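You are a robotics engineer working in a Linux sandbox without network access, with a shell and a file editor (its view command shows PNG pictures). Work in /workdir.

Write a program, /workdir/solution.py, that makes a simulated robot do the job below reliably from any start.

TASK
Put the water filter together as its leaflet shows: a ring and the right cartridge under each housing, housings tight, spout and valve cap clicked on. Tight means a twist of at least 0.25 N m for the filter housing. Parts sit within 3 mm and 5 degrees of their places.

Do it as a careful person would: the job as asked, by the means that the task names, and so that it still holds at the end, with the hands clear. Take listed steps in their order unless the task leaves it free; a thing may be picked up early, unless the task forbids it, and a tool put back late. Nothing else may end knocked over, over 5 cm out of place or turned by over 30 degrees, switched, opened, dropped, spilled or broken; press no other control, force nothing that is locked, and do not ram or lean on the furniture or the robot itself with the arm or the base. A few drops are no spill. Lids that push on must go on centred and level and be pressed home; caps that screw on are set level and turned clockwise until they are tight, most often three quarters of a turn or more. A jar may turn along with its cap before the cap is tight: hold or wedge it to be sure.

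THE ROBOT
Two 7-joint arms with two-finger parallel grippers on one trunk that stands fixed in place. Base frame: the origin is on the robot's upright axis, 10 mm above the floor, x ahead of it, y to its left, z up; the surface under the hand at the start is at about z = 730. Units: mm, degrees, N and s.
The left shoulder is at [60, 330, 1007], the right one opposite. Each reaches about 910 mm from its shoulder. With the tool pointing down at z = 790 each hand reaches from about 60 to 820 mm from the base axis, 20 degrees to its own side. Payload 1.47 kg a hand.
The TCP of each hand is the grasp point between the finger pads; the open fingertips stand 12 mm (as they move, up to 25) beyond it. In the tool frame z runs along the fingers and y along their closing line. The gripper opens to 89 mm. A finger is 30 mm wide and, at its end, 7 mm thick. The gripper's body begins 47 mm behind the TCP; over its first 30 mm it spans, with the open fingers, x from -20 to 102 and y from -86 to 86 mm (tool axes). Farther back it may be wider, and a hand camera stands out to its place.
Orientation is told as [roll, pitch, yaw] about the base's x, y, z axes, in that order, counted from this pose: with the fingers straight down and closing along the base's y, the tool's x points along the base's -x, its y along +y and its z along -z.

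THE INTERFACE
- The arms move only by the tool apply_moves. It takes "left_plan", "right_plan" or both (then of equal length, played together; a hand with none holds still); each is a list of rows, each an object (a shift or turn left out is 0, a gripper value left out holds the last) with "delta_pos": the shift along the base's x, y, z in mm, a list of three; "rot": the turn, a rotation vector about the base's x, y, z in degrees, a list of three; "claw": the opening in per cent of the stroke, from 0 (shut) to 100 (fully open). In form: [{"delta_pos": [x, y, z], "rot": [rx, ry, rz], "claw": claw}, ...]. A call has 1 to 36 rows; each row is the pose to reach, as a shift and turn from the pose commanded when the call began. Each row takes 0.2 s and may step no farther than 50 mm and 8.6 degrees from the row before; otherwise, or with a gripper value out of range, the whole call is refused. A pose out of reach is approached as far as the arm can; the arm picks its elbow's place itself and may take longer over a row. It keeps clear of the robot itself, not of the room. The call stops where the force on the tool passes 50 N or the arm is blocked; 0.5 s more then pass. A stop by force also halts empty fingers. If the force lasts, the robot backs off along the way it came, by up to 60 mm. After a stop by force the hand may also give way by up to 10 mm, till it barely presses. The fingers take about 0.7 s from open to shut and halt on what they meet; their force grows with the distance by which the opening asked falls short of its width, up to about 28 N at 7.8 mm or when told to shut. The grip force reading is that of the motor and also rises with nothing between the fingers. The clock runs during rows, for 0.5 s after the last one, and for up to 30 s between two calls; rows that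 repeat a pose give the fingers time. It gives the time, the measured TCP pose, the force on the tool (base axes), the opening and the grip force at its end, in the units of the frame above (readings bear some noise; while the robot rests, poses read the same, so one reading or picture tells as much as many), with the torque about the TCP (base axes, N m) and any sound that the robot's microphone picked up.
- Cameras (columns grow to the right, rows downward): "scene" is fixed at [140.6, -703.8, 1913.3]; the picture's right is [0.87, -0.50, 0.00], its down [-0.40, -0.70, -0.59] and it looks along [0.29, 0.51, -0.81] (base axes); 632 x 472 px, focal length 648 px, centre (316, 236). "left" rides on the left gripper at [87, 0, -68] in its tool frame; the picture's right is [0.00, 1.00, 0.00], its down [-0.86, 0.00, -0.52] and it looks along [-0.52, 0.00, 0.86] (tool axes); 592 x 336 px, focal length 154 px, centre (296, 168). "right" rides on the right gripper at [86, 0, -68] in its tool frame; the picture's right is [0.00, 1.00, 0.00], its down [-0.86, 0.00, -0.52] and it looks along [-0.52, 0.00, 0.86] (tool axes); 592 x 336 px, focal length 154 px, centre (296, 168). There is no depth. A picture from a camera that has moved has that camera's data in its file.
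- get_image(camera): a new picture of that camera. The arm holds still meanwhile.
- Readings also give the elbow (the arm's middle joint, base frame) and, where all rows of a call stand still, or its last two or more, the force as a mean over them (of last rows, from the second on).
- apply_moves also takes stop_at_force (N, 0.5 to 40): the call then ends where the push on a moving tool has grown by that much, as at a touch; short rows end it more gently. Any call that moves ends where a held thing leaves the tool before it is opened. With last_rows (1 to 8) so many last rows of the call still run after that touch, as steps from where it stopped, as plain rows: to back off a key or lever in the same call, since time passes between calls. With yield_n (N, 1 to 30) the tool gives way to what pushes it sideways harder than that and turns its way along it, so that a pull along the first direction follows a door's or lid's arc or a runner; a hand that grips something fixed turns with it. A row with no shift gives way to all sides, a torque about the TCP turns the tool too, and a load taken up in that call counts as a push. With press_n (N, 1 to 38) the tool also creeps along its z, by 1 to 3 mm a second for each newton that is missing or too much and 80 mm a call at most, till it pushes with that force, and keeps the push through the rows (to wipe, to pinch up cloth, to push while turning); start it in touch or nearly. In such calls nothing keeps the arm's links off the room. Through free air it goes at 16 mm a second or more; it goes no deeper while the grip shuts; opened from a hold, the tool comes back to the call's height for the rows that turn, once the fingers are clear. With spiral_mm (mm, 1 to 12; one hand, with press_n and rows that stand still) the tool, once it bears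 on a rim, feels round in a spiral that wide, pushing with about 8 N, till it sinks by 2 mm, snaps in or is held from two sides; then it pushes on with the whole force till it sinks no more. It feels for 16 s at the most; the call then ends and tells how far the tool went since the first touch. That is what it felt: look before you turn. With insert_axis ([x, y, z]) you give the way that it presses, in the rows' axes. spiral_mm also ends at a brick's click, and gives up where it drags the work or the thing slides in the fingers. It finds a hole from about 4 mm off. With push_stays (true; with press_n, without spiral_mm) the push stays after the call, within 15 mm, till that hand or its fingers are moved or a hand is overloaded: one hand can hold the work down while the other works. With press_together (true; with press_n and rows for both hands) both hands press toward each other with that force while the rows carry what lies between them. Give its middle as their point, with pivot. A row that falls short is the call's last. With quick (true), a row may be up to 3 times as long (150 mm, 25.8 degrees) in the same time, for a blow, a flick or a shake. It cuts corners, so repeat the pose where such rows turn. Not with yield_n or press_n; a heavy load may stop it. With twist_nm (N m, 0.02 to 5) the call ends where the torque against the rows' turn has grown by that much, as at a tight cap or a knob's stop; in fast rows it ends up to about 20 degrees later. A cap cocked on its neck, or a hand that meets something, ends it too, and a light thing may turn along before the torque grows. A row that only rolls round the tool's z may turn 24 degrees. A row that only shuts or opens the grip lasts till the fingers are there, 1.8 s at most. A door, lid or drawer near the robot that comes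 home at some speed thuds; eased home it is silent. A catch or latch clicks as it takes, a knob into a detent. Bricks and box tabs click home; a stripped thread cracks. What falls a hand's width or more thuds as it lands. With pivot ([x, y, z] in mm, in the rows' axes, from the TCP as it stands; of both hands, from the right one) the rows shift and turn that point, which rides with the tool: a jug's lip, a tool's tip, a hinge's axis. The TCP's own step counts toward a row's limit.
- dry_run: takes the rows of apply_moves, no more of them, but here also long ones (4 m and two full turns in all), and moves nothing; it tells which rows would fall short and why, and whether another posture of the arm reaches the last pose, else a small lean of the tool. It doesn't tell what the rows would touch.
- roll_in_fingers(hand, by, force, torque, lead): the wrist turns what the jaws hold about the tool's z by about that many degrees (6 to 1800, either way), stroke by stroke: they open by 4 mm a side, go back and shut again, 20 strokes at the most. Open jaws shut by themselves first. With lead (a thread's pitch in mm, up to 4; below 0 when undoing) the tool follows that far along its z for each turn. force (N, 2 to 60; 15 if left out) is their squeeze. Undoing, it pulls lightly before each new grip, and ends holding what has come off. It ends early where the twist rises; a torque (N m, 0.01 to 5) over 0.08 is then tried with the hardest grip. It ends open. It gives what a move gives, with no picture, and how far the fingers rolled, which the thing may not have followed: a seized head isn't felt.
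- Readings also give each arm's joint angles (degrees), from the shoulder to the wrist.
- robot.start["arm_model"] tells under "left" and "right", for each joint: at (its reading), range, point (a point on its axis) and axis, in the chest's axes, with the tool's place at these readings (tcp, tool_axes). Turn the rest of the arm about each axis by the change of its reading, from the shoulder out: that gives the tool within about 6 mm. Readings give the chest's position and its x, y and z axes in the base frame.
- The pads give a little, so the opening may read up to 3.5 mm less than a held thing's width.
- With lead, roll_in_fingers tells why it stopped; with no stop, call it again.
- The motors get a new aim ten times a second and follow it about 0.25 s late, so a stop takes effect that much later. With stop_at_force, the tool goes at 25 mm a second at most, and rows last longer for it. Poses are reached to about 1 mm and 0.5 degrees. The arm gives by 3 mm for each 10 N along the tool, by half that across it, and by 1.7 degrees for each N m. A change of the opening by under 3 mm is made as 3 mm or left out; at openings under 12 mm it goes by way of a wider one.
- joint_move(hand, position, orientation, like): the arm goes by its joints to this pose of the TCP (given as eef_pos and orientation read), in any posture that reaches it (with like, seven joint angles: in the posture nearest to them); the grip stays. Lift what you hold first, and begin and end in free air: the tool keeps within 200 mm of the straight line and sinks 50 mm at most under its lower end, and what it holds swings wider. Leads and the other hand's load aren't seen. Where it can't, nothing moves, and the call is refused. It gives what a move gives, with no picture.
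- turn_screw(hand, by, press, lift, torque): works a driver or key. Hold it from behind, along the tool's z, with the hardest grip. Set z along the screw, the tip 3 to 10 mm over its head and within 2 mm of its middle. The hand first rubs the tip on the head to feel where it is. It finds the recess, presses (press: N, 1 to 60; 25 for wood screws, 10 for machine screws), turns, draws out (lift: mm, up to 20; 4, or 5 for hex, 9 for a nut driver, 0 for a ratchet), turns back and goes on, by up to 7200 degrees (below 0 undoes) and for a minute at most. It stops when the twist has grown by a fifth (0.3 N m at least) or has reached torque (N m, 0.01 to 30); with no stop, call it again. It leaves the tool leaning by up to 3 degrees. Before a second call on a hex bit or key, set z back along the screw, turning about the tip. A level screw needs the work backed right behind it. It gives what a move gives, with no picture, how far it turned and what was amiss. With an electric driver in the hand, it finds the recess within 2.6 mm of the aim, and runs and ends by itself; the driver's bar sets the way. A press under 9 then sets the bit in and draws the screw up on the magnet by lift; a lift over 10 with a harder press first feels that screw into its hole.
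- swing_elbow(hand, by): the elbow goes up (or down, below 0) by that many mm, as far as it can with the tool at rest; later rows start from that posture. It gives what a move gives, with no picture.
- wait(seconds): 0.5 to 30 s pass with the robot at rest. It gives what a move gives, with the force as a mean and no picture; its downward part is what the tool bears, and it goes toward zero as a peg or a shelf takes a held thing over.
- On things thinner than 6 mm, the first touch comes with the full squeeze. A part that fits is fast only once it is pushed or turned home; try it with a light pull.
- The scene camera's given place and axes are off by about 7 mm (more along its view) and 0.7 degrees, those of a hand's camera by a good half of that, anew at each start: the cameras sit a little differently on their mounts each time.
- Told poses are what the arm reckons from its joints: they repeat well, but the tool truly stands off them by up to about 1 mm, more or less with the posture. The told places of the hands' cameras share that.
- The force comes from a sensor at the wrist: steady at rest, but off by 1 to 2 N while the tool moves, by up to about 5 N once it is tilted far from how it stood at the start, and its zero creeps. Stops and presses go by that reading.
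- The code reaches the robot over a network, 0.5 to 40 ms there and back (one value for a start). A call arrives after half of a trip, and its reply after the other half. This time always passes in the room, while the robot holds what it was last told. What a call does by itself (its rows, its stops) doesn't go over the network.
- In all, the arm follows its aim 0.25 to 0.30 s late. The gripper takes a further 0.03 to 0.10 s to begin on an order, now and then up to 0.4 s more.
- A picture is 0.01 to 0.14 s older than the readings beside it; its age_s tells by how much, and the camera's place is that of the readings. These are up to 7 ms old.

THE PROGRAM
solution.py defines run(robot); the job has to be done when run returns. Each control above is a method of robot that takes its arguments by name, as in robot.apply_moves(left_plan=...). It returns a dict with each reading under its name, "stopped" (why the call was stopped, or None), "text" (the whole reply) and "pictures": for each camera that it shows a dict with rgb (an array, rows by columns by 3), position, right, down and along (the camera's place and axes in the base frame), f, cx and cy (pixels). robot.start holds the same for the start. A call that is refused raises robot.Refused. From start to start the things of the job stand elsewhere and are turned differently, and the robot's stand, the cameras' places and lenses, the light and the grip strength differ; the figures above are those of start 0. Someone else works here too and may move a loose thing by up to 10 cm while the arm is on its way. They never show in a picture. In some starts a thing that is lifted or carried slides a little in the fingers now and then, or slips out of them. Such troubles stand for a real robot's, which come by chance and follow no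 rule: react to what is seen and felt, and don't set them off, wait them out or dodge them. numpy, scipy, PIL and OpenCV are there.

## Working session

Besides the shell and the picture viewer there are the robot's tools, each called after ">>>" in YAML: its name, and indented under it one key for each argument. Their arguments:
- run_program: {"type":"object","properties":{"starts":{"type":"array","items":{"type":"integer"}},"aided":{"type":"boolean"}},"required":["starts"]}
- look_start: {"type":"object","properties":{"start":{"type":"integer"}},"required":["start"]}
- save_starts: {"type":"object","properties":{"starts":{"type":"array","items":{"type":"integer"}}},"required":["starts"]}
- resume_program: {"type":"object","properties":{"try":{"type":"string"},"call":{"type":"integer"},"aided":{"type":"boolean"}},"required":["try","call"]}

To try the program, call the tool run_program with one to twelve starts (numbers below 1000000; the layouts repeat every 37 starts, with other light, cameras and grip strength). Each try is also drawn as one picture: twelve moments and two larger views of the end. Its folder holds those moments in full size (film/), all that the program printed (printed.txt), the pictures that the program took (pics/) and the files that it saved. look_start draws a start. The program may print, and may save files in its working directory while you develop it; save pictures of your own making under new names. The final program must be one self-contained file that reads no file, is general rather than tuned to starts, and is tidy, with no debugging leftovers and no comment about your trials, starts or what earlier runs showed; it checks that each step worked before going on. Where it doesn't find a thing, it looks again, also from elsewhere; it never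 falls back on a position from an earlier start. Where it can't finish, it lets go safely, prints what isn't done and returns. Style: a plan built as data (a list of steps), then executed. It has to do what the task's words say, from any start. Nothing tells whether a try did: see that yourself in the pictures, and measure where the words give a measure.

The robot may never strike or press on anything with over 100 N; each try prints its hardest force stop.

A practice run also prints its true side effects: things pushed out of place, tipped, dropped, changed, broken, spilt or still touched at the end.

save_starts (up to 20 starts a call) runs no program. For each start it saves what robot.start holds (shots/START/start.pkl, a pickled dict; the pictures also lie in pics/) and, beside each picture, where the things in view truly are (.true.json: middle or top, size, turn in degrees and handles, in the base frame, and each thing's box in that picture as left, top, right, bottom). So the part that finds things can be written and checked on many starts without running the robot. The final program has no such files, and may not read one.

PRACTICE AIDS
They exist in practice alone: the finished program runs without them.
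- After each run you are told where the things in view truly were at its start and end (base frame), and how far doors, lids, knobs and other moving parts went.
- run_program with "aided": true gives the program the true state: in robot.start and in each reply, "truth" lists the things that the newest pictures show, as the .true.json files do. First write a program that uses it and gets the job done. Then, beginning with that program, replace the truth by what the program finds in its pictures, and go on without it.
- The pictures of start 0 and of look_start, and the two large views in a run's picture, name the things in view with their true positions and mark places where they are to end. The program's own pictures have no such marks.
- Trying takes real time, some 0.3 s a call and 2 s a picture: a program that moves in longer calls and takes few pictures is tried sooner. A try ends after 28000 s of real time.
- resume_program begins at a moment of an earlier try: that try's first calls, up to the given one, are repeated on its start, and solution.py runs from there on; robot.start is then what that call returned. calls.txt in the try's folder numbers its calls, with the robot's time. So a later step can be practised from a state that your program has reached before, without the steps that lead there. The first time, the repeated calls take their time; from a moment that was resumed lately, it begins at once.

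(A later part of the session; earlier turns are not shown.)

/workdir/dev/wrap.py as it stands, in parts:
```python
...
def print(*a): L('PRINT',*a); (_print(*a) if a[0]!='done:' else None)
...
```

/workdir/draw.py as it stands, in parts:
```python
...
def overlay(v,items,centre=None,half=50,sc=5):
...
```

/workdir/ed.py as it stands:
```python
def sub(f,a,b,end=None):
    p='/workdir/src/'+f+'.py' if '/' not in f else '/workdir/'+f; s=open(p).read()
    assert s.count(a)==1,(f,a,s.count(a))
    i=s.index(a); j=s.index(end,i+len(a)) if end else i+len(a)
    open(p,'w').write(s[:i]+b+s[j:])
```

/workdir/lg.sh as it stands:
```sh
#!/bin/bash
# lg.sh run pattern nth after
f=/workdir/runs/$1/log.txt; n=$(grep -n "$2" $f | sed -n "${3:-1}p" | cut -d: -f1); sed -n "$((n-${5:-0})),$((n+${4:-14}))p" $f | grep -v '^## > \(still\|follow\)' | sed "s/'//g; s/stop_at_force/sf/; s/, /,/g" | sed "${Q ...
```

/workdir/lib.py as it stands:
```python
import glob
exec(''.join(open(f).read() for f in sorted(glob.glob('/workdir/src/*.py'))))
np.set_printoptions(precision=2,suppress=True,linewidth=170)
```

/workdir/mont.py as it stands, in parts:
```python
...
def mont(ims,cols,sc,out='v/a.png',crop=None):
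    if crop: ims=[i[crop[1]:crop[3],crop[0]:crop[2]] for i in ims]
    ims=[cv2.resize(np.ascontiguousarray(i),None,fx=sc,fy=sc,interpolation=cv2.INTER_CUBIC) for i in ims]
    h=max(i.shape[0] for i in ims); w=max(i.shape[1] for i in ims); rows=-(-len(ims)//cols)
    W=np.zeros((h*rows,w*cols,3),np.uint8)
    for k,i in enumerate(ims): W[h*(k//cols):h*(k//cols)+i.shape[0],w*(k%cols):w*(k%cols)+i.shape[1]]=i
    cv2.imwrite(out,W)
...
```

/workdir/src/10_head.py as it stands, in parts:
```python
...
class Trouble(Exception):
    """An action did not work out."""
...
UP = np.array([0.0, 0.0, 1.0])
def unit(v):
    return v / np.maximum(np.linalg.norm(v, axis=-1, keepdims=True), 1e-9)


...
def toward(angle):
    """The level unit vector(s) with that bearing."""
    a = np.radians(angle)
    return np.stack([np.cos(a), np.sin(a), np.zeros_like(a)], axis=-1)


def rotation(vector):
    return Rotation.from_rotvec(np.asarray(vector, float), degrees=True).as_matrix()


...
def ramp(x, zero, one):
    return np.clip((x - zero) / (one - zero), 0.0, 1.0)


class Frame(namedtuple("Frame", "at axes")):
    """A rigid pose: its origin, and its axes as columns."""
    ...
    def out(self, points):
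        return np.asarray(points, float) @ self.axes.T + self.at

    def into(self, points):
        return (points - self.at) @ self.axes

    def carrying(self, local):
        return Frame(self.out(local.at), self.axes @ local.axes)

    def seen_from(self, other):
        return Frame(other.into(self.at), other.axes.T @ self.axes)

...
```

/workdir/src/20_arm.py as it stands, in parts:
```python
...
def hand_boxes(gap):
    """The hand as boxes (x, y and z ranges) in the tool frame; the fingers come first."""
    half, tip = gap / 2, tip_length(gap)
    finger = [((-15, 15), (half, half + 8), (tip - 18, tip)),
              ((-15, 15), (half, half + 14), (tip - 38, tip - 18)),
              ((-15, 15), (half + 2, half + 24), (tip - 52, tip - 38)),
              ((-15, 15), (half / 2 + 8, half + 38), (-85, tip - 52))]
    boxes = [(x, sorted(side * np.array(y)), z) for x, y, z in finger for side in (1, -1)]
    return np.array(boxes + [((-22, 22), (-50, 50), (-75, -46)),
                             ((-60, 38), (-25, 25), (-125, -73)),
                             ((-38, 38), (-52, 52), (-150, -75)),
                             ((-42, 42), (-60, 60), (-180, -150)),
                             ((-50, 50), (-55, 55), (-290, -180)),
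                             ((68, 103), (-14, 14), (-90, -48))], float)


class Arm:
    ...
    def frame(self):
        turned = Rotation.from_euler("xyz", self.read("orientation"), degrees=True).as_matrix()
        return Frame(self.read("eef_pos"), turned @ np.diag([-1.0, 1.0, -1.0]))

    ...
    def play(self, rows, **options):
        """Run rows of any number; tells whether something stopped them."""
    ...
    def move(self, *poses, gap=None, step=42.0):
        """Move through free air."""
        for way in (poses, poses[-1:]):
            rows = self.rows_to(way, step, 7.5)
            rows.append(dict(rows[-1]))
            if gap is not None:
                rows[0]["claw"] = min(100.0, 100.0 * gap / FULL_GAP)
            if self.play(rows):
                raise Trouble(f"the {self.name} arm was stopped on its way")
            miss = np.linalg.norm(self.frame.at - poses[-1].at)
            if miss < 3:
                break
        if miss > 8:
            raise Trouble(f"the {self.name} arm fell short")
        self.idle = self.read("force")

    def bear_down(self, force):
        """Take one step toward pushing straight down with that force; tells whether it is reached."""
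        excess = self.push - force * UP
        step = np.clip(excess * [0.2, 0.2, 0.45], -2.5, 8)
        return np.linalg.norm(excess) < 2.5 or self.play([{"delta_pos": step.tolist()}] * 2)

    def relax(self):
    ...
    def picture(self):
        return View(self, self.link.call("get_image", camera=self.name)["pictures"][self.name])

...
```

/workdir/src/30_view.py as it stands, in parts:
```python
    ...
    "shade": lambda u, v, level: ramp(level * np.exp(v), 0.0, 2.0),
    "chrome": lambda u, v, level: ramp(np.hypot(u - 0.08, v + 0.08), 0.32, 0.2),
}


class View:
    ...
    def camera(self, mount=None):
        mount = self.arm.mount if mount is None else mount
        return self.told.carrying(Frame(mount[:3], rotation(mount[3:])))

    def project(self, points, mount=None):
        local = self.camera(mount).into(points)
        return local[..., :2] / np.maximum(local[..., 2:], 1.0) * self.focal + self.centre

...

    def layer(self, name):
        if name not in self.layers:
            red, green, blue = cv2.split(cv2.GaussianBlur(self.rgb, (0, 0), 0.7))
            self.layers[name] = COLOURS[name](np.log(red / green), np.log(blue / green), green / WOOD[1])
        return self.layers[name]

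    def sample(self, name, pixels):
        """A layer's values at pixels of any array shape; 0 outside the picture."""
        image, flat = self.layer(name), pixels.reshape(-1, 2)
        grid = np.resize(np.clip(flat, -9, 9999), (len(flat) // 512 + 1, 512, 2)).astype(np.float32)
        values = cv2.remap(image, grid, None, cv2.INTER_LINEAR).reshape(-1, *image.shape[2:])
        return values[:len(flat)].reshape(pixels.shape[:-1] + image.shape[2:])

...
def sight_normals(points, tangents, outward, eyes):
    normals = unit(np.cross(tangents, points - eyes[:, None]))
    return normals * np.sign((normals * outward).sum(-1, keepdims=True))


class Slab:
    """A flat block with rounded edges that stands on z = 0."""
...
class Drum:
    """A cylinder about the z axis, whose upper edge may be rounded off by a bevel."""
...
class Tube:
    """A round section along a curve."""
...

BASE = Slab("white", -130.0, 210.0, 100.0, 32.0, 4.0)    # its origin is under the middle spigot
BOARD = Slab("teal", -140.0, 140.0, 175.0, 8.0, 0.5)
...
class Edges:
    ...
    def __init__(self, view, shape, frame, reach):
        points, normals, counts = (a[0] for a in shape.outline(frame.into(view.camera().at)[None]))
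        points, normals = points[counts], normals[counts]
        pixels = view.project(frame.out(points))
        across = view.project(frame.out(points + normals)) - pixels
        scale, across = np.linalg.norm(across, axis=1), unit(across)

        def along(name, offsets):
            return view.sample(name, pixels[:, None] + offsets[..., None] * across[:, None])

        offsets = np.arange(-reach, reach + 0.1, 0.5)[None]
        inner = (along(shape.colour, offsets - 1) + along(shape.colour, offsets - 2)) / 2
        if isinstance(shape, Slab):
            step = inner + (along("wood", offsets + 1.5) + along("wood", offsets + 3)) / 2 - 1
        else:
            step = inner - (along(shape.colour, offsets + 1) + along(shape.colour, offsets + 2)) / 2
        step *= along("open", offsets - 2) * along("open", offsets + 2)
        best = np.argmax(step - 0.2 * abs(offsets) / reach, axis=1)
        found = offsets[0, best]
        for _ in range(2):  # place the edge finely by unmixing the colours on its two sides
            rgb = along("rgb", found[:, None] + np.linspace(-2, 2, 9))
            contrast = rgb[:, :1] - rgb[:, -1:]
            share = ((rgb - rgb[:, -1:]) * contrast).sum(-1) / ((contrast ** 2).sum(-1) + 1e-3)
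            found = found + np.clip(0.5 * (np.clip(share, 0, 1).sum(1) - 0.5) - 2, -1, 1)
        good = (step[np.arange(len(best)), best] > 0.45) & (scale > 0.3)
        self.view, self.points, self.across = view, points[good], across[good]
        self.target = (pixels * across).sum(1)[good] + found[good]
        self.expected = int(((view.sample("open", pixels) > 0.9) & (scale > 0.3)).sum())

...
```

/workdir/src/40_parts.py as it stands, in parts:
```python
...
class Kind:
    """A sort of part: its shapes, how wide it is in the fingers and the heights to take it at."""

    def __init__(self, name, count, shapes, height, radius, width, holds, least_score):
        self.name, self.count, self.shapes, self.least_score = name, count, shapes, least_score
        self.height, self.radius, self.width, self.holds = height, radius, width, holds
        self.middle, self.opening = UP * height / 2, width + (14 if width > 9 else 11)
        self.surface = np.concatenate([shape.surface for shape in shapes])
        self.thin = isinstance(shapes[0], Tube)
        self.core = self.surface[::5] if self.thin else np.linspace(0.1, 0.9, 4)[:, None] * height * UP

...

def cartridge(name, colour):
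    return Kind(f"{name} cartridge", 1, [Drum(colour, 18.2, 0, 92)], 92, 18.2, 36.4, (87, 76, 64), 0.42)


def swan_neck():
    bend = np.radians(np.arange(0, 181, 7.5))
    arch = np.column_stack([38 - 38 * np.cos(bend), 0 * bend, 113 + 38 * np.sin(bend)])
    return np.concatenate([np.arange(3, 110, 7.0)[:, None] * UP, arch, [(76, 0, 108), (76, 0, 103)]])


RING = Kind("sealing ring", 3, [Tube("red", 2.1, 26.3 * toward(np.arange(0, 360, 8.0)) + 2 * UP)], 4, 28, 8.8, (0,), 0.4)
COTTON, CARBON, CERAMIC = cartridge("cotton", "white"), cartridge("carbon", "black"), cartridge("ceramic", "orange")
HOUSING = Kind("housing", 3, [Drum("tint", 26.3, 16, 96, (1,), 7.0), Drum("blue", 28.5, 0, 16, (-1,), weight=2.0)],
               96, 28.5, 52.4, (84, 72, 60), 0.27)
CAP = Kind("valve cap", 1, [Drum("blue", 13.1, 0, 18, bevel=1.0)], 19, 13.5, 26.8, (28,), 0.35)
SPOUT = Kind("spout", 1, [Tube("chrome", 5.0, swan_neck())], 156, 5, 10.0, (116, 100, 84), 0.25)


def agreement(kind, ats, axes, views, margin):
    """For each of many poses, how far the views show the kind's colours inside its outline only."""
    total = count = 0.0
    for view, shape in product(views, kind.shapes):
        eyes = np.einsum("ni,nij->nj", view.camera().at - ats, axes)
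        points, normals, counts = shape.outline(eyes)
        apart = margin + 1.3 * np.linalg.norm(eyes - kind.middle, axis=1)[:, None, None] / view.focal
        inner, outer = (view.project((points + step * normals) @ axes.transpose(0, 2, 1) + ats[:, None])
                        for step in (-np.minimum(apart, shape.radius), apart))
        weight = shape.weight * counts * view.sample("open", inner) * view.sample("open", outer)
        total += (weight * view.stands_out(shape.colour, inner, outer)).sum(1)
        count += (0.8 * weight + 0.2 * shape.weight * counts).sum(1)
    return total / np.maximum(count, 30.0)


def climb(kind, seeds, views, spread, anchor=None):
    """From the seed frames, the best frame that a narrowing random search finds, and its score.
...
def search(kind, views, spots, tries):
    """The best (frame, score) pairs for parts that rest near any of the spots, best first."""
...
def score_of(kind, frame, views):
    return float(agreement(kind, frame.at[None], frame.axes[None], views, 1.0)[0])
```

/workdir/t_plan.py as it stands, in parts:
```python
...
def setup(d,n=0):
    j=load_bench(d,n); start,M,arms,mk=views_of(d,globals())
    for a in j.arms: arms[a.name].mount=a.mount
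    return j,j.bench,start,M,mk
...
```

```bash
cd /workdir && grep -n "left the\|leaves\|slipped" runs/01*/log.txt | cut -c1-330 | sed 's/ q\[[^]]*\]//'; W=200 ./lg.sh 011_start32 'does not go onto' 1 14 26
```

```text
runs/011_start0/log.txt:316:196 t425 apply r 22  -> [681.7, 71.1, 852.7] [0.2, 42.2, -91.7] F[-0.6, -0.3, 0.1] Tz-0.06 g0.0/21.6 ['stopped in row 3 (right hand): the held thing left the tool; the commanded pose is now the measured one']
runs/011_start17/log.txt:351:217 t526 apply l 10  -> [680.6, 192.1, 960.7] [0.2, -0.2, 164.9] F[0.1, -0.7, 0.1] Tz0.0 g0.0/21.0 ['stopped in row 4 (left hand): the held thing left the tool; the commanded pose is now the measured one']
runs/011_start29/log.txt:83:60 t116 apply l 5  -> [572.6, -255.4, 822.6] [-0.2, 27.8, 89.9] F[0.1, 0.0, 0.1] Tz-0.01 g0.0/22.6 ['stopped in row 5 (left hand): the held thing left the tool; the commanded pose is now the measured one']
runs/011_start29/log.txt:129:89 t176 apply r 15  -> [563.4, -164.5, 858.7] [0.1, 0.2, -165.8] F[0.3, 0.0, -0.1] Tz0.0 g0.0/21.1 ['stopped in row 5 (right hand): the held thing left the tool; the commanded pose is now the measured one']
runs/011_start32/log.txt:50:42 t88 apply l 5  -> [608.3, -145.9, 811.2] [0.3, 27.7, 90.5] F[-0.5, -0.9, -0.2] Tz0.03 g0.0/23.2 ['stopped in row 5 (left hand): the held thing left the tool; the commanded pose is now the measured one']
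runs/011_start32/log.txt:239:150 t282 apply l 2 {'press_n': 8, 'spiral_mm': 6, 'insert_axis': [0, 0, -1]} -> [584.0, 54.3, 887.3] [0.5, -1.6, 149.1] F[0.8, 0.6, 0.2] Tz-0.01 g0.0/21.0 ['the left tool went since the first touch: [0.9, -4.1, 3.6]', 'stopped in row 2 (left hand): the held thing left 
144 t268 l 18  -> [582.5,59.2,901.0] [-0.3,-0.4,150.0] F[0.4,0.5,-1.1] Tz-0.02 g35.6/28.1 
145 pic left #38
## > sight_load ERR [ 0.9  1.5 25.7] tilt 0.2/1
## < sight_load (([ 3.4, 0. ,91.1]),([ -2.3, -0.3,-57.3]),0.38,ERR [ 1.8  1.  21.9] tilt 1.9/1)
## < follow_base (([571.4,108.8,766.4]),-77.6,share 0.77,[([571.0,108.0,766.0],-78.0)])
146 t270 l 2  -> [582.4,58.9,898.4] [0.2,-2.3,150.0] F[-0.1,-0.3,-0.9] Tz-0.02 g35.2/27.9 
147 t270 l 2  -> [582.5,58.6,891.4] [0.2,-2.3,150.0] F[-0.4,-0.4,-0.9] Tz-0.02 g35.2/28.5 
148 t272 l 12 {sf: 4.0} -> [582.8,58.6,883.7] [-0.2,-2.0,150.0] F[-0.1,-0.1,0.2] Tz-0.01 g35.2/28.0 ["STOP 5 (left hand): force
149 t273 l 9 {sf: 4.0} -> [583.2,58.6,883.7] [-0.1,-2.1,150.0] F[0.0,-0.4,-0.2] Tz-0.01 g35.2/28.1 ["STOP 3 (left hand): force
150 t282 l 2 {press_n: 8,spiral_mm: 6,insert_axis: [0,0,-1]} -> [584.0,54.3,887.3] [0.5,-1.6,149.1] F[0.8,0.6,0.2] Tz-0.01 g0.0/21.0 [the left tool went since the first touch: [0.9,-4.1,3.6],STOP 2 (l
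151 t283 l 10 {sf: 4.0} -> [583.2,52.4,886.2] [0.5,-1.2,148.9] F[-0.2,-0.2,0.7] Tz-0.01 g0.0/21.3 ["STOP 4 (left hand): force
152 t300 l 2 {press_n: 8,spiral_mm: 6,insert_axis: [0,0,-1]} -> [583.3,50.2,885.9] [0.1,-1.3,149.0] F[-0.4,1.3,7.3] Tz-0.03 g0.0/21.6 [the left tool went since the first touch: [-0.6,-1.1,0.1]]
153 t301 l 2  -> [582.9,50.4,886.1] [0.2,-1.5,149.0] F[0.5,0.1,3.2] Tz0.0 g0.0/21.1 
154 t302 l 2  -> [581.6,50.4,886.2] [0.3,-1.7,148.9] F[-0.2,-0.6,-0.1] Tz-0.01 g0.0/20.8 
155 t303 l 10 {sf: 4.0} -> [582.4,50.1,886.3] [0.3,-1.4,148.9] F[-0.5,-0.4,0.5] Tz-0.03 g0.0/21.7 ["STOP 3 (left hand): force
156 t320 l 2 {press_n: 8,spiral_mm: 6,insert_axis: [0,0,-1]} -> [581.4,48.8,886.2] [-0.1,-1.1,149.0] F[1.3,0.0,7.7] Tz-0.01 g0.0/21.3 [the left tool went since the first touch: [-1.9,-0.6,0.1]]
157 t321 l 2  -> [581.5,49.1,886.3] [-0.1,-1.4,149.0] F[1.0,0.0,4.0] Tz0.0 g0.0/21.5 
158 t322 l 2  -> [580.3,49.5,886.6] [0.0,-1.6,148.9] F[0.8,-0.5,2.5] Tz-0.02 g0.0/21.2 
159 t323 l 2  -> [580.1,49.7,887.8] [0.0,-1.8,148.9] F[-0.1,-0.5,0.0] Tz-0.02 g0.0/21.6 
160 t324 l 11 {sf: 4.0} -> [580.5,49.0,886.2] [0.0,-1.5,148.9] F[-0.3,-0.2,0.4] Tz-0.02 g0.0/20.9 ["STOP 3 (left hand): force
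161 t325 l 10 {sf: 4.0} -> [580.7,49.0,886.3] [0.0,-1.5,148.9] F[0.1,-0.6,0.0] Tz-0.01 g0.0/21.1 ["STOP 3 (left hand): force
162 t342 l 2 {press_n: 8,spiral_mm: 6,insert_axis: [0,0,-1]} -> [579.8,48.1,886.1] [-0.2,-0.9,149.1] F[0.9,0.1,7.7] Tz-0.02 g0.0/21.3 [the left tool went since the first touch: [-1.3,-0.7,0.0]]
163 t343 l 2  -> [579.6,48.6,886.1] [-0.1,-1.1,149.0] F[1.3,-0.9,3.5] Tz-0.01 g0.0/21.2 
164 t344 l 2  -> [578.9,48.7,886.3] [0.0,-1.5,148.9] F[0.5,-0.1,2.1] Tz-0.01 g0.0/20.9 
165 t345 l 2  -> [578.8,48.8,886.3] [0.0,-1.5,148.9] F[0.3,-0.3,0.4] Tz-0.01 g0.0/21.8 
## PRINT ceramic cartridge on spigot 3: the ceramic cartridge does not go onto its seat
## > recover 
166 t346 l 4  -> [578.2,48.5,926.3] [0.0,-1.5,148.9] F[0.0,-0.4,-0.4] Tz-0.02 g0.0/21.5 
## > overview 
167 t349 l 12  -> [530.4,130.4,1040.1] [0.2,30.8,170.2] F[0.0,-0.6,-0.3] Tz-0.05 g88.9/0.1 
168 pic left #39
169 t352 l 12  -> [580.3,400.0,1040.1] [0.2,30.9,-179.9] F[0.2,-0.6,-0.2] Tz-0.05 g88.9/0.1 
170 pic left #40
171 t355 l 10  -> [369.9,440.1,1037.0] [-0.2,25.1,179.9] F[0.1,-0.4,0.1] Tz-0.05 g88.9/0.0 
172 pic left #41
173 t356 l 4  -> [370.1,440.1,1037.2] [-0.2,25.1,179.9] F[-0.1,-0.4,0.1] Tz-0.05 g88.9/0.1 
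174 t357 joint l 0  -> [370.1,440.3,1037.1] [-0.2,25.1,179.9] F[-0.1,0.0,0.0] Tz-0.09 g88.9/0.0 
175 t360 r 14  -> [529.8,-129.7,1040.0] [-0.2,30.7,-170.0] F[-0.4,-0.2,0.4] Tz0.01 g88.9/0.0 
176 pic right #42
177 t363 r 12  -> [580.1,-400.9,1040.4] [0.1,31.1,-179.9] F[0.0,-0.1,0.4] Tz0.01 g88.9/0.1 
```

View /workdir/v/a.png

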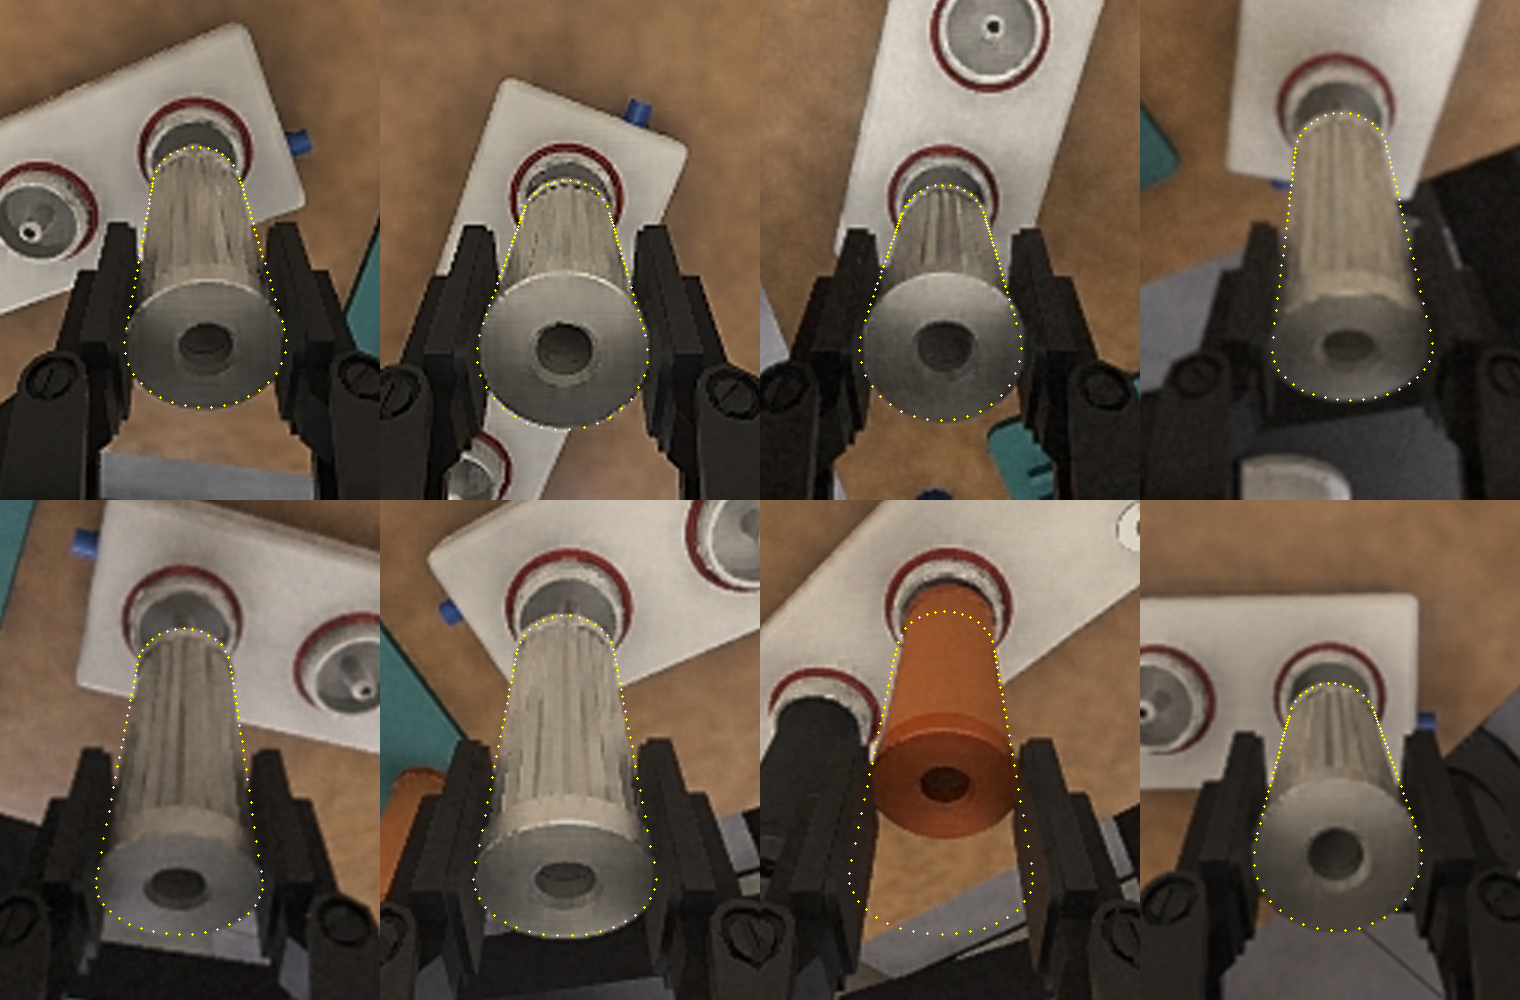

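```bash
cd /workdir && grep -h " roll_ " runs/011_start8/log.txt runs/011_start10/log.txt | sed 's/ q\[[^]]*\]//' | cut -c1-420; grep -h -A1 "roll_in" runs/011_start8/calls.txt | head -4 | cut -c1-600
python - <<'E'
import re,glob,numpy as np
mx=[]
for f in glob.glob('runs/01*/log.txt'):
    for l in open(f):
        q=re.search(r'apply [lr] (\d+)  -> (\[.*?\]) (\[.*?\]) F(\[.*?\])',l)
        if q and int(q[1])>6: mx.append((np.linalg.norm(eval(q[4])),eval(q[3])[1]))
print(sorted(mx)[-12:])
E
cat t_stock.py; cat t_sp.py
```

```text
156 t347 roll_ r 0 {'by': 900, 'force': 40, 'torque': 0.42, 'lead': 3} -> [704.9, -111.5, 861.4] [0.0, -0.1, 177.8] F[0.0, 0.1, -0.1] Tz0.01 g66.7/0.1 ['fingers rolled: 720.0', 'strokes: 7', 'stopped: the twist at the wrist rose to the torque asked for']
179 t454 roll_ r 0 {'by': 900, 'force': 40, 'torque': 0.42, 'lead': 3} -> [624.2, -80.2, 862.7] [-0.1, 0.8, -98.0] F[0.4, 0.0, -0.2] Tz0.02 g64.7/0.1 ['fingers rolled: 726.0', 'strokes: 7', 'stopped: the twist at the wrist rose to the torque asked for']
200 t548 roll_ l 0 {'by': 900, 'force': 40, 'torque': 0.42, 'lead': 3} -> [545.3, -49.7, 862.6] [0.0, 0.7, 128.2] F[-0.1, 0.0, 0.0] Tz-0.02 g65.9/0.1 ['fingers rolled: 723.0', 'strokes: 7', 'stopped: the twist at the wrist rose to the torque asked for']
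180 t437 roll_ r 0 {'by': 900, 'force': 40, 'torque': 0.42, 'lead': 3} -> [558.8, -239.3, 851.3] [0.0, -0.7, 66.7] F[0.2, -0.2, -0.4] Tz-0.03 g65.5/0.0 ['fingers rolled: 688.0', 'strokes: 6', 'stopped: the twist at the wrist rose to the torque asked for']
202 t526 roll_ r 0 {'by': 900, 'force': 40, 'torque': 0.42, 'lead': 3} -> [602.4, -165.3, 851.1] [-0.3, -0.9, 66.0] F[0.5, 0.0, -0.4] Tz-0.01 g66.9/0.0 ['fingers rolled: 679.0', 'strokes: 6', 'stopped: the twist at the wrist rose to the torque asked for']
227 t638 roll_ r 0 {'by': 900, 'force': 40, 'torque': 0.42, 'lead': 3} -> [645.3, -92.1, 851.4] [0.0, -0.7, -122.0] F[0.3, -0.1, -0.4] Tz-0.02 g66.1/0.0 ['fingers rolled: 731.0', 'strokes: 7', 'stopped: the twist at the wrist rose to the torque asked for']
156 347.4 s roll_in_fingers
157 349.3 s apply_moves
--
179 454.3 s roll_in_fingers
[(np.float64(1.584297951775486), 24.5), (np.float64(1.606237840420901), 30.9), (np.float64(1.6155494421403511), 0.2), (np.float64(1.661324772583615), 9.7), (np.float64(1.6643316977093239), -0.1), (np.float64(1.7233687939614086), 24.9), (np.float64(1.7578395831246945), 60.5), (np.float64(1.7663521732655694), 29.2), (np.float64(1.8165902124584952), 20.1), (np.float64(1.8466185312619388), 30.8), (np.float64(2.6324893162176366), 0.0), (np.float64(4.619523784980439), -1.1)]
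from lib import *; from data import *; from mont import *
import time,sys
cal=pickle.load(open('cal9.pkl','rb'))
N={RING:'sealing ring',COTTON:'cotton cartridge',CARBON:'carbon cartridge',CERAMIC:'ceramic cartridge',HOUSING:'filter housing',CAP:'valve cap',SPOUT:'swan-neck spout'}
def err(k,f,T):
    c=f.out(k.middle+[36*(k is SPOUT),0,0]); t=min((t for t in T if t['name']==N[k]),key=lambda t:np.linalg.norm(c-t['centre']))
    return '%s %.0f/%.0f'%(k.name[:3],np.linalg.norm(c-t['centre']),f.tilt-t['tilt'])+(' y%.1f'%wrap(f.yaw-t['yaw']) if k is SPOUT else '')
ims=[]
for r in [0,4,8,9,27,29,35,30]:
    start,M,arms,mk=views_of(f'009_start{r}',globals())
    F,mo=cal[r]; z=F[0][0][2]
    for n in arms: arms[n].mount=mo[n]
    V=[mk(m) for m in M if m['cam']!='scene' and m['tag'] in('survey','calib')]; S=[v for v in V if v.tag=='survey']
    b=Bench(); b.top=z; b.base=reverse(BASE,Frame(*F[0])); b.boards=[Frame(*f) for f in F[1:]]; t=time.time()
    b.orient_slabs(V); b.take_stock(S)
    print(r,'%.1fs'%(time.time()-t),round(b.base.yaw-Frame(*F[0]).yaw),*[err(p.kind,p.frame,start['truth'])+' %.2f|'%score_of(p.kind,p.frame,S) for p in b.parts])
    im=np.zeros((len(XS),len(YS),3),np.uint8); im[evidence(S,'wood',grid(XS,YS,z))>.35]=(40,80,120)
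    for p in b.clearings: cv2.circle(im,(int((p[1]-YS[0])/5),int((p[0]-XS[0])/5)),1,(255,0,0),-1)
    for p in b.clutter: cv2.circle(im,(int((p[1]-YS[0])/5),int((p[0]-XS[0])/5)),1,(0,int(min(255,40+p[2]-z)),0),-1)
    for p in b.obstacles([]): im[int((p[0]-XS[0])/5),int((p[1]-YS[0])/5)]=255
    ims.append(im[::-1,::-1])
mont(ims,2,2)
from lib import *; from data import *; from mont import *
import time,sys
cal=pickle.load(open('cal9.pkl','rb'))
for r in [0,4,8,9,27,29,35,30]:
    start,M,arms,mk=views_of(f'009_start{r}',globals())
    F,mo=cal[r]; z=F[0][0][2]
    for n in arms: arms[n].mount=mo[n]
    V=[mk(m) for m in M if m['cam']!='scene' and m['tag'] in('survey','calib')]; S=[v for v in V if v.tag=='survey']
    b=Bench(); b.top=z; b.base=reverse(BASE,Frame(*F[0])); b.boards=[Frame(*f) for f in F[1:]]
    b.orient_slabs(V); b.take_stock(S); p=b.loose(SPOUT)[0]; T=[t for t in start['truth'] if 'spout' in t['name']][0]; t=time.time()
    print(r,'%.2f yaw %.1f tilt %.1f'%(score_of(SPOUT,p.frame,S),wrap(p.frame.yaw-T['yaw']),p.frame.tilt),p.frame.out([36,0,78])-T['centre'],'wrong yaw %.2f'%max(score_of(SPOUT,p.frame.carrying(Frame.upright([0,0,0],y)),S) for y in range(30,330,3)),
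      'empty %.2f'%climb(SPOUT,[b.boards[0].carrying(Frame.upright((0,-45,8),y)) for y in range(0,360,3)],S,[0,0,0,.5,.5,2])[1],
      'lying',['%.2f %s'%(s,f.at.round()) for f,s in search(SPOUT,S,b.spots[b.room(b.spots+10*UP)>2],5)[:2]],'%.0fs'%(time.time()-t))
```

```bash
cd /workdir && cp -r src src_v1 && cat > e1.py <<'E'
from ed import sub
# ---- arm
sub('20_arm','''    return np.array(boxes + [((-22, 22), (-50, 50), (-75, -46)),
''','''    knuckles = 68 + 0.4 * half
    return np.array(boxes + [((-22, 22), (-50, 50), (-75, -46)),
                             ((-15, 15), (half / 2 + 20, knuckles), (-85, -40)),
                             ((-15, 15), (-knuckles, -half / 2 - 20), (-85, -40)),
''')
sub('20_arm','''            if self.play(rows):
                raise Trouble(f"the {self.name} arm was stopped''','''            if self.play(rows) or np.linalg.norm(self.push) > 7.5:
                raise Trouble(f"the {self.name} arm was stopped''')
sub('20_arm','''    def bear_down(self, force):''','''    def jog(self, shift):
        """A short, straight move that may begin or end in touch."""
        count = int(np.linalg.norm(shift) // 10) + 1
        return self.play([{"delta_pos": (shift * min(i / count, 1)).tolist()} for i in range(1, count + 2)])

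    def bear_down(self, force):''')
sub('20_arm','''        step = np.clip(excess * [0.2, 0.2, 0.45], -2.5, 8)
        return np.linalg.norm(excess) < 2.5 or self.play([{"delta_pos": step.tolist()}] * 2)
''','''        return np.linalg.norm(excess) < 2.5 or self.jog(np.clip(excess * [0.2, 0.2, 0.45], -2.5, 8))
''')
# ---- view
sub('30_view','''    "chrome": lambda u, v, level: ramp(np.hypot(u - 0.08, v + 0.08), 0.32, 0.2),
''','''    "chrome": lambda u, v, level: ramp(np.hypot(u - 0.08, v + 0.08), 0.32, 0.2),
    "hollow": lambda u, v, level: ramp(cv2.morphologyEx(np.log(level) + v, cv2.MORPH_BLACKHAT, np.ones((27, 27))),
                                       0.1, 0.5),
''')
sub('30_view','''    def layer(self, name):''','''    def cover(self, parts):
        """Make the layer "bare": 1 where neither the hand nor any of these parts is in the picture."""
        mask = np.ones(self.rgb.shape[:2], np.uint8)
        for part in parts:
            points = part.frame.out(part.kind.surface)
            depth = self.camera().into(points)[:, 2].min()
            pixels = np.round(self.project(points)).astype(np.int32)
            if depth > 25 and part.kind.thin:
                cv2.polylines(mask, [pixels], part.kind is RING, 0, int(13 * self.focal / depth) + 1)
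            elif depth > 25:
                cv2.fillConvexPoly(mask, cv2.convexHull(pixels), 0)
        self.layers["bare"] = self.layers["open"] * cv2.erode(mask, np.ones((3, 3), np.uint8))

    def layer(self, name):''')
sub('30_view','''BASE = Slab("white",''','''class Bore:
    """The dark mouth of a hole on the z axis, which faces up (1) or down (-1)."""

    colour, weight = "hollow", 1.0

    def __init__(self, radius, z, facing):
        self.radius, self.facing, self.radial = radius, facing, toward(np.arange(0, 360, 15.0))
        self.rim = radius * self.radial + z * UP

    def outline(self, eyes):
        normals = sight_normals(self.rim, np.cross(UP, self.radial), self.radial, eyes)
        shows = self.facing * unit(eyes[:, None] - self.rim)[..., 2] > 0.35
        return np.broadcast_to(self.rim, normals.shape), normals, shows


BASE = Slab("white",''')
sub('30_view','''        step *= along("open", offsets - 2) * along("open", offsets + 2)
''','''        free = "bare" if isinstance(shape, Slab) and "bare" in view.layers else "open"
        step *= along(free, offsets - 2) * along(free, offsets + 2)
''')
sub('30_view','''int(((view.sample("open", pixels) > 0.9)''','''int(((view.sample(free, pixels) > 0.9)''')
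# ---- parts
sub('40_parts','''    def __init__(self, name, count, shapes, height, radius, width, holds, least_score):
        self.name, self.count, self.shapes, self.least_score = name, count, shapes, least_score
''','''    def __init__(self, name, count, shapes, height, radius, width, holds, least_score, bores=()):
        self.name, self.count, self.least_score = name, count, least_score
        self.shapes, self.features = shapes, [*shapes, *bores]
''')
sub('40_parts','''def cartridge(name, colour):
    return Kind(f"{name} cartridge", 1, [Drum(colour, 18.2, 0, 92)], 92, 18.2, 36.4, (87, 76, 64), 0.42)
''','''def cartridge(name, colour, bores=()):
    return Kind(f"{name} cartridge", 1, [Drum(colour, 18.2, 0, 92)], 92, 18.2, 36.4, (70, 80, 87, 60), 0.42, bores)
''')
sub('40_parts','RING = Kind("sealing ring"','''RING = Kind("sealing ring", 3, [Tube("red", 2.1, 26.3 * toward(np.arange(0, 360, 8.0)) + 2 * UP)],
            4, 28, 8.8, (0,), 0.4)
COTTON = cartridge("cotton", "white", [Bore(6.3, 92, 1), Bore(6.3, 0, -1)])
CARBON, CERAMIC = cartridge("carbon", "black"), cartridge("ceramic", "orange")
HOUSING = Kind("housing", 3, [Drum("tint", 26.3, 16, 96, (1,), 7.0), Drum("blue", 28.5, 0, 16, (-1,), weight=2.0)],
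               96, 28.5, 52.4, (74, 84, 60), 0.27)
CAP = Kind("valve cap", 1, [Drum("blue", 13.1, 0, 18, bevel=1.0)], 19, 13.5, 26.8, (28,), 0.35)
SPOUT = Kind("spout", 1, [Tube("chrome", 5.0, swan_neck())], 156, 5, 10.0, (116, 100, 84), 0.25)
''','\n\ndef agreement')
sub('40_parts','for view, shape in product(views, kind.shapes):\n        eyes','for view, shape in product(views, kind.features):\n        eyes')
E
python e1.py && cat > t_hand.py <<'E'
from t_plan import *; from draw import *; from mont import mont
def hyp(kind,view,held):
    believed=view.tool.carrying(held); closing=view.tool.axes[:,1]; across=unit(np.cross(closing,believed.axis))
    grip=Frame(view.tool.at,np.column_stack([across,closing,np.cross(across,closing)]))
    local=believed.seen_from(grip)
    seeds=[grip.carrying(Frame(-slide*UP,rotation([0,t,0]))).carrying(local) for slide in np.arange(0,0.55*kind.height,4) for t in range(-60,61,6)]
    f,s=climb(kind,seeds,[view],[3,0.3,3,0,4,0],grip)
    f0,s0=climb(kind,[believed],[view],[.25,.25,.25,0,.2,0],grip)
    return believed,f,s,f0,s0,grip
for d in sys.argv[1:]:
    j,b,start,M,mk=setup(d.split('/')[-1]); o=[]
    for m in M:
        if 'held' in m and 'ring' not in m['held'][0]:
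            v=mk(m); k=KIND[m['held'][0]]; B,f,s,f0,s0,g=hyp(k,v,Frame(*m['held'][1]))
            o.append('%s %.2f/%.2f/%.2f %s %.0f'%(k.name[:3],score_of(k,B,[v]),s0,s,(g.into(f.at)-g.into(B.at))[::2].round().astype(int),np.linalg.norm(f0.at-B.at)))
    print(d[-7:],' | '.join(o))
E
python t_hand.py runs/011_* runs/010_*
```

```text
_start0 cot 0.49/0.49/0.51 [50  5] 2 | car 0.76/0.65/0.80 [ 2 -7] 1 | cer 0.72/0.62/0.82 [ 4 -5] 2 | hou 0.31/0.27/0.49 [7 2] 2 | hou 0.39/0.41/0.66 [-30   4] 2 | hou 0.80/0.73/0.79 [2 0] 1 | hou 0.09/0.10/0.56 [33 13] 2 | hou 0.41/0.35/0.63 [48  3] 1 | hou 0.84/0.83/0.82 [1 0] 1 | hou 0.73/0.75/0.80 [6 1] 2 | hou 0.65/0.66/0.70 [2 1] 1 | val 0.68/0.68/0.73 [ 9 -9] 1 | spo 0.29/0.30/0.60 [ 44 -49] 3 | spo 0.08/0.10/0.20 [  7 -78] 2
start10 cot 0.54/0.54/0.67 [36  0] 1 | car 0.77/0.68/0.82 [  2 -11] 1 | cer 0.74/0.66/0.89 [  4 -10] 2 | hou 0.64/0.59/0.64 [ 2 -1] 1 | hou 0.59/0.80/0.63 [17 -7] 1 | hou 0.49/0.51/0.65 [  8 -33] 1 | val 0.25/0.33/0.47 [ 0 -5] 1 | val 0.58/0.58/0.77 [ 9 -8] 2
start17 cot 0.60/0.58/0.58 [9 0] 2 | car 0.65/0.63/0.70 [ 18 -42] 2 | cer 0.70/0.62/0.78 [ 3 -6] 2 | hou 0.66/0.59/0.70 [0 6] 1 | hou 0.66/0.62/0.63 [1 1] 1 | hou 0.75/0.74/0.76 [0 1] 1 | hou 0.56/0.52/0.57 [ 6 -1] 2 | hou 0.00/0.09/0.48 [-25 -10] 2 | hou 0.70/0.65/0.68 [10  0] 1 | hou 0.55/0.53/0.59 [  6 -12] 1 | val 0.71/0.68/0.72 [ 1 -1] 1
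start27 cot 0.51/0.48/0.59 [8 7] 2 | car 0.77/0.65/0.81 [ -4 -13] 1 | cer 0.63/0.51/0.87 [ 14 -30] 2 | hou 0.63/0.64/0.66 [-1  5] 1 | hou 0.32/0.56/0.67 [-10  -4] 1 | hou 0.17/0.18/0.65 [-30   7] 2 | hou 0.08/0.22/0.46 [ 33 -17] 2 | hou 0.65/0.56/0.68 [  6 -12] 1 | hou 0.47/0.55/0.59 [ 9 -1] 2 | hou 0.56/0.66/0.78 [-3 -9] 1 | hou 0.61/0.62/0.87 [0 9] 1 | val 0.68/0.68/0.77 [10 -9] 2
start29 
start32 cot 0.66/0.66/0.68 [7 2] 1 | car 0.70/0.58/0.69 [ 11 -25] 2 | cer 0.40/0.44/0.88 [  1 -29] 2 | cer 0.81/0.71/0.83 [ 2 -5] 1 | hou 0.76/0.72/0.75 [ 0 -3] 0 | hou 0.69/0.67/0.68 [ 1 -1] 2 | hou 0.56/0.61/0.62 [-8 -2] 2 | hou 0.66/0.64/0.65 [1 0] 1 | val 0.86/0.86/0.89 [ 7 -2] 1 | spo 0.18/0.19/0.52 [ 47 -37] 3
start35 cot 0.42/0.48/0.64 [-14  -2] 2 | car 0.84/0.78/0.88 [ 2 -8] 1 | cer 0.83/0.75/0.90 [ 3 -9] 2 | hou 0.72/0.69/0.73 [0 6] 1 | hou 0.67/0.60/0.63 [ 2 -3] 0 | hou 0.77/0.75/0.75 [ 1 -1] 1 | hou 0.73/0.70/0.74 [2 1] 1 | val 0.65/0.66/0.71 [  6 -12] 1 | val 0.71/0.69/0.82 [ 3 -2] 2 | val 0.68/0.73/0.74 [ 3 -7] 2 | val 0.63/0.61/0.73 [ 10 -12] 1
_start8 cot 0.48/0.49/0.66 [-12  -5] 1 | car 0.83/0.71/0.87 [ 2 -9] 1 | cer 0.79/0.69/0.87 [ 3 -6] 2 | hou 0.48/0.57/0.62 [32 -3] 1 | hou 0.63/0.59/0.61 [  3 -11] 1 | hou 0.77/0.73/0.75 [ 2 -1] 1 | val 0.73/0.74/0.79 [10 -6] 1
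start21 cot 0.62/0.63/0.63 [ 6 -2] 2 | car 0.64/0.54/0.62 [ 23 -48] 2 | cer 0.74/0.72/0.83 [ 3 -6] 2 | hou 0.62/0.63/0.64 [3 0] 1 | hou 0.65/0.62/0.65 [ 5 -9] 2 | hou 0.65/0.69/0.70 [2 0] 2 | val 0.69/0.56/0.80 [13 -7] 1
_start4 cot 0.55/0.54/0.57 [-22   6] 2 | cot 0.46/0.51/0.52 [11  9] 2 | car 0.70/0.57/0.74 [ 7 -4] 3 | cer 0.66/0.57/0.80 [ 17 -34] 2 | hou 0.81/0.75/0.79 [1 3] 1 | hou 0.77/0.69/0.70 [2 0] 2 | hou 0.66/0.69/0.77 [-32   1] 1 | hou 0.58/0.64/0.66 [3 1] 3 | val 0.71/0.70/0.82 [10 -8] 1
```

```bash
cd /workdir && cat > t_x.py <<'E'
import sys; sys.argv=sys.argv[:1]
from t_hand import *
ims=[]
for d in (0,17,27):
    j,b,start,M,mk=setup(f'011_start{d}')
    for m in M:
        if 'held' in m and 'hous' in m['held'][0]:
            v=mk(m); k=KIND[m['held'][0]]; B=v.tool.carrying(Frame(*m['held'][1])); s=score_of(k,B,[v])
            if s<0.5: 
                print(d,m['tag'],'%.2f'%s,B.tilt,[t['tilt'] for t in m['truth'] if 'hous' in t['name'] and np.linalg.norm(t['centre']-B.out(k.middle))<30])
                ims.append(overlay(v,[(k.shapes,B)],None,sc=2)[120:672,440:750])
mont(ims,5,1)
E
python t_x.py
```

```text
0 set_down 0.31 90.344753636216 [115]
0 set_down 0.39 2.0682737934834 [4]
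0 set_down 0.09 1.3015851572190922 [2]
0 insert 0.41 0.13716641563267487 [0]
17 set_down 0.00 89.66272501750205 [88]
27 set_down 0.32 0.5706979163211442 [2]
27 insert 0.17 5.576837771788141 [22]
27 set_down 0.08 5.504059238328754 [2]
27 set_down 0.47 89.4994768784136 [87]
```

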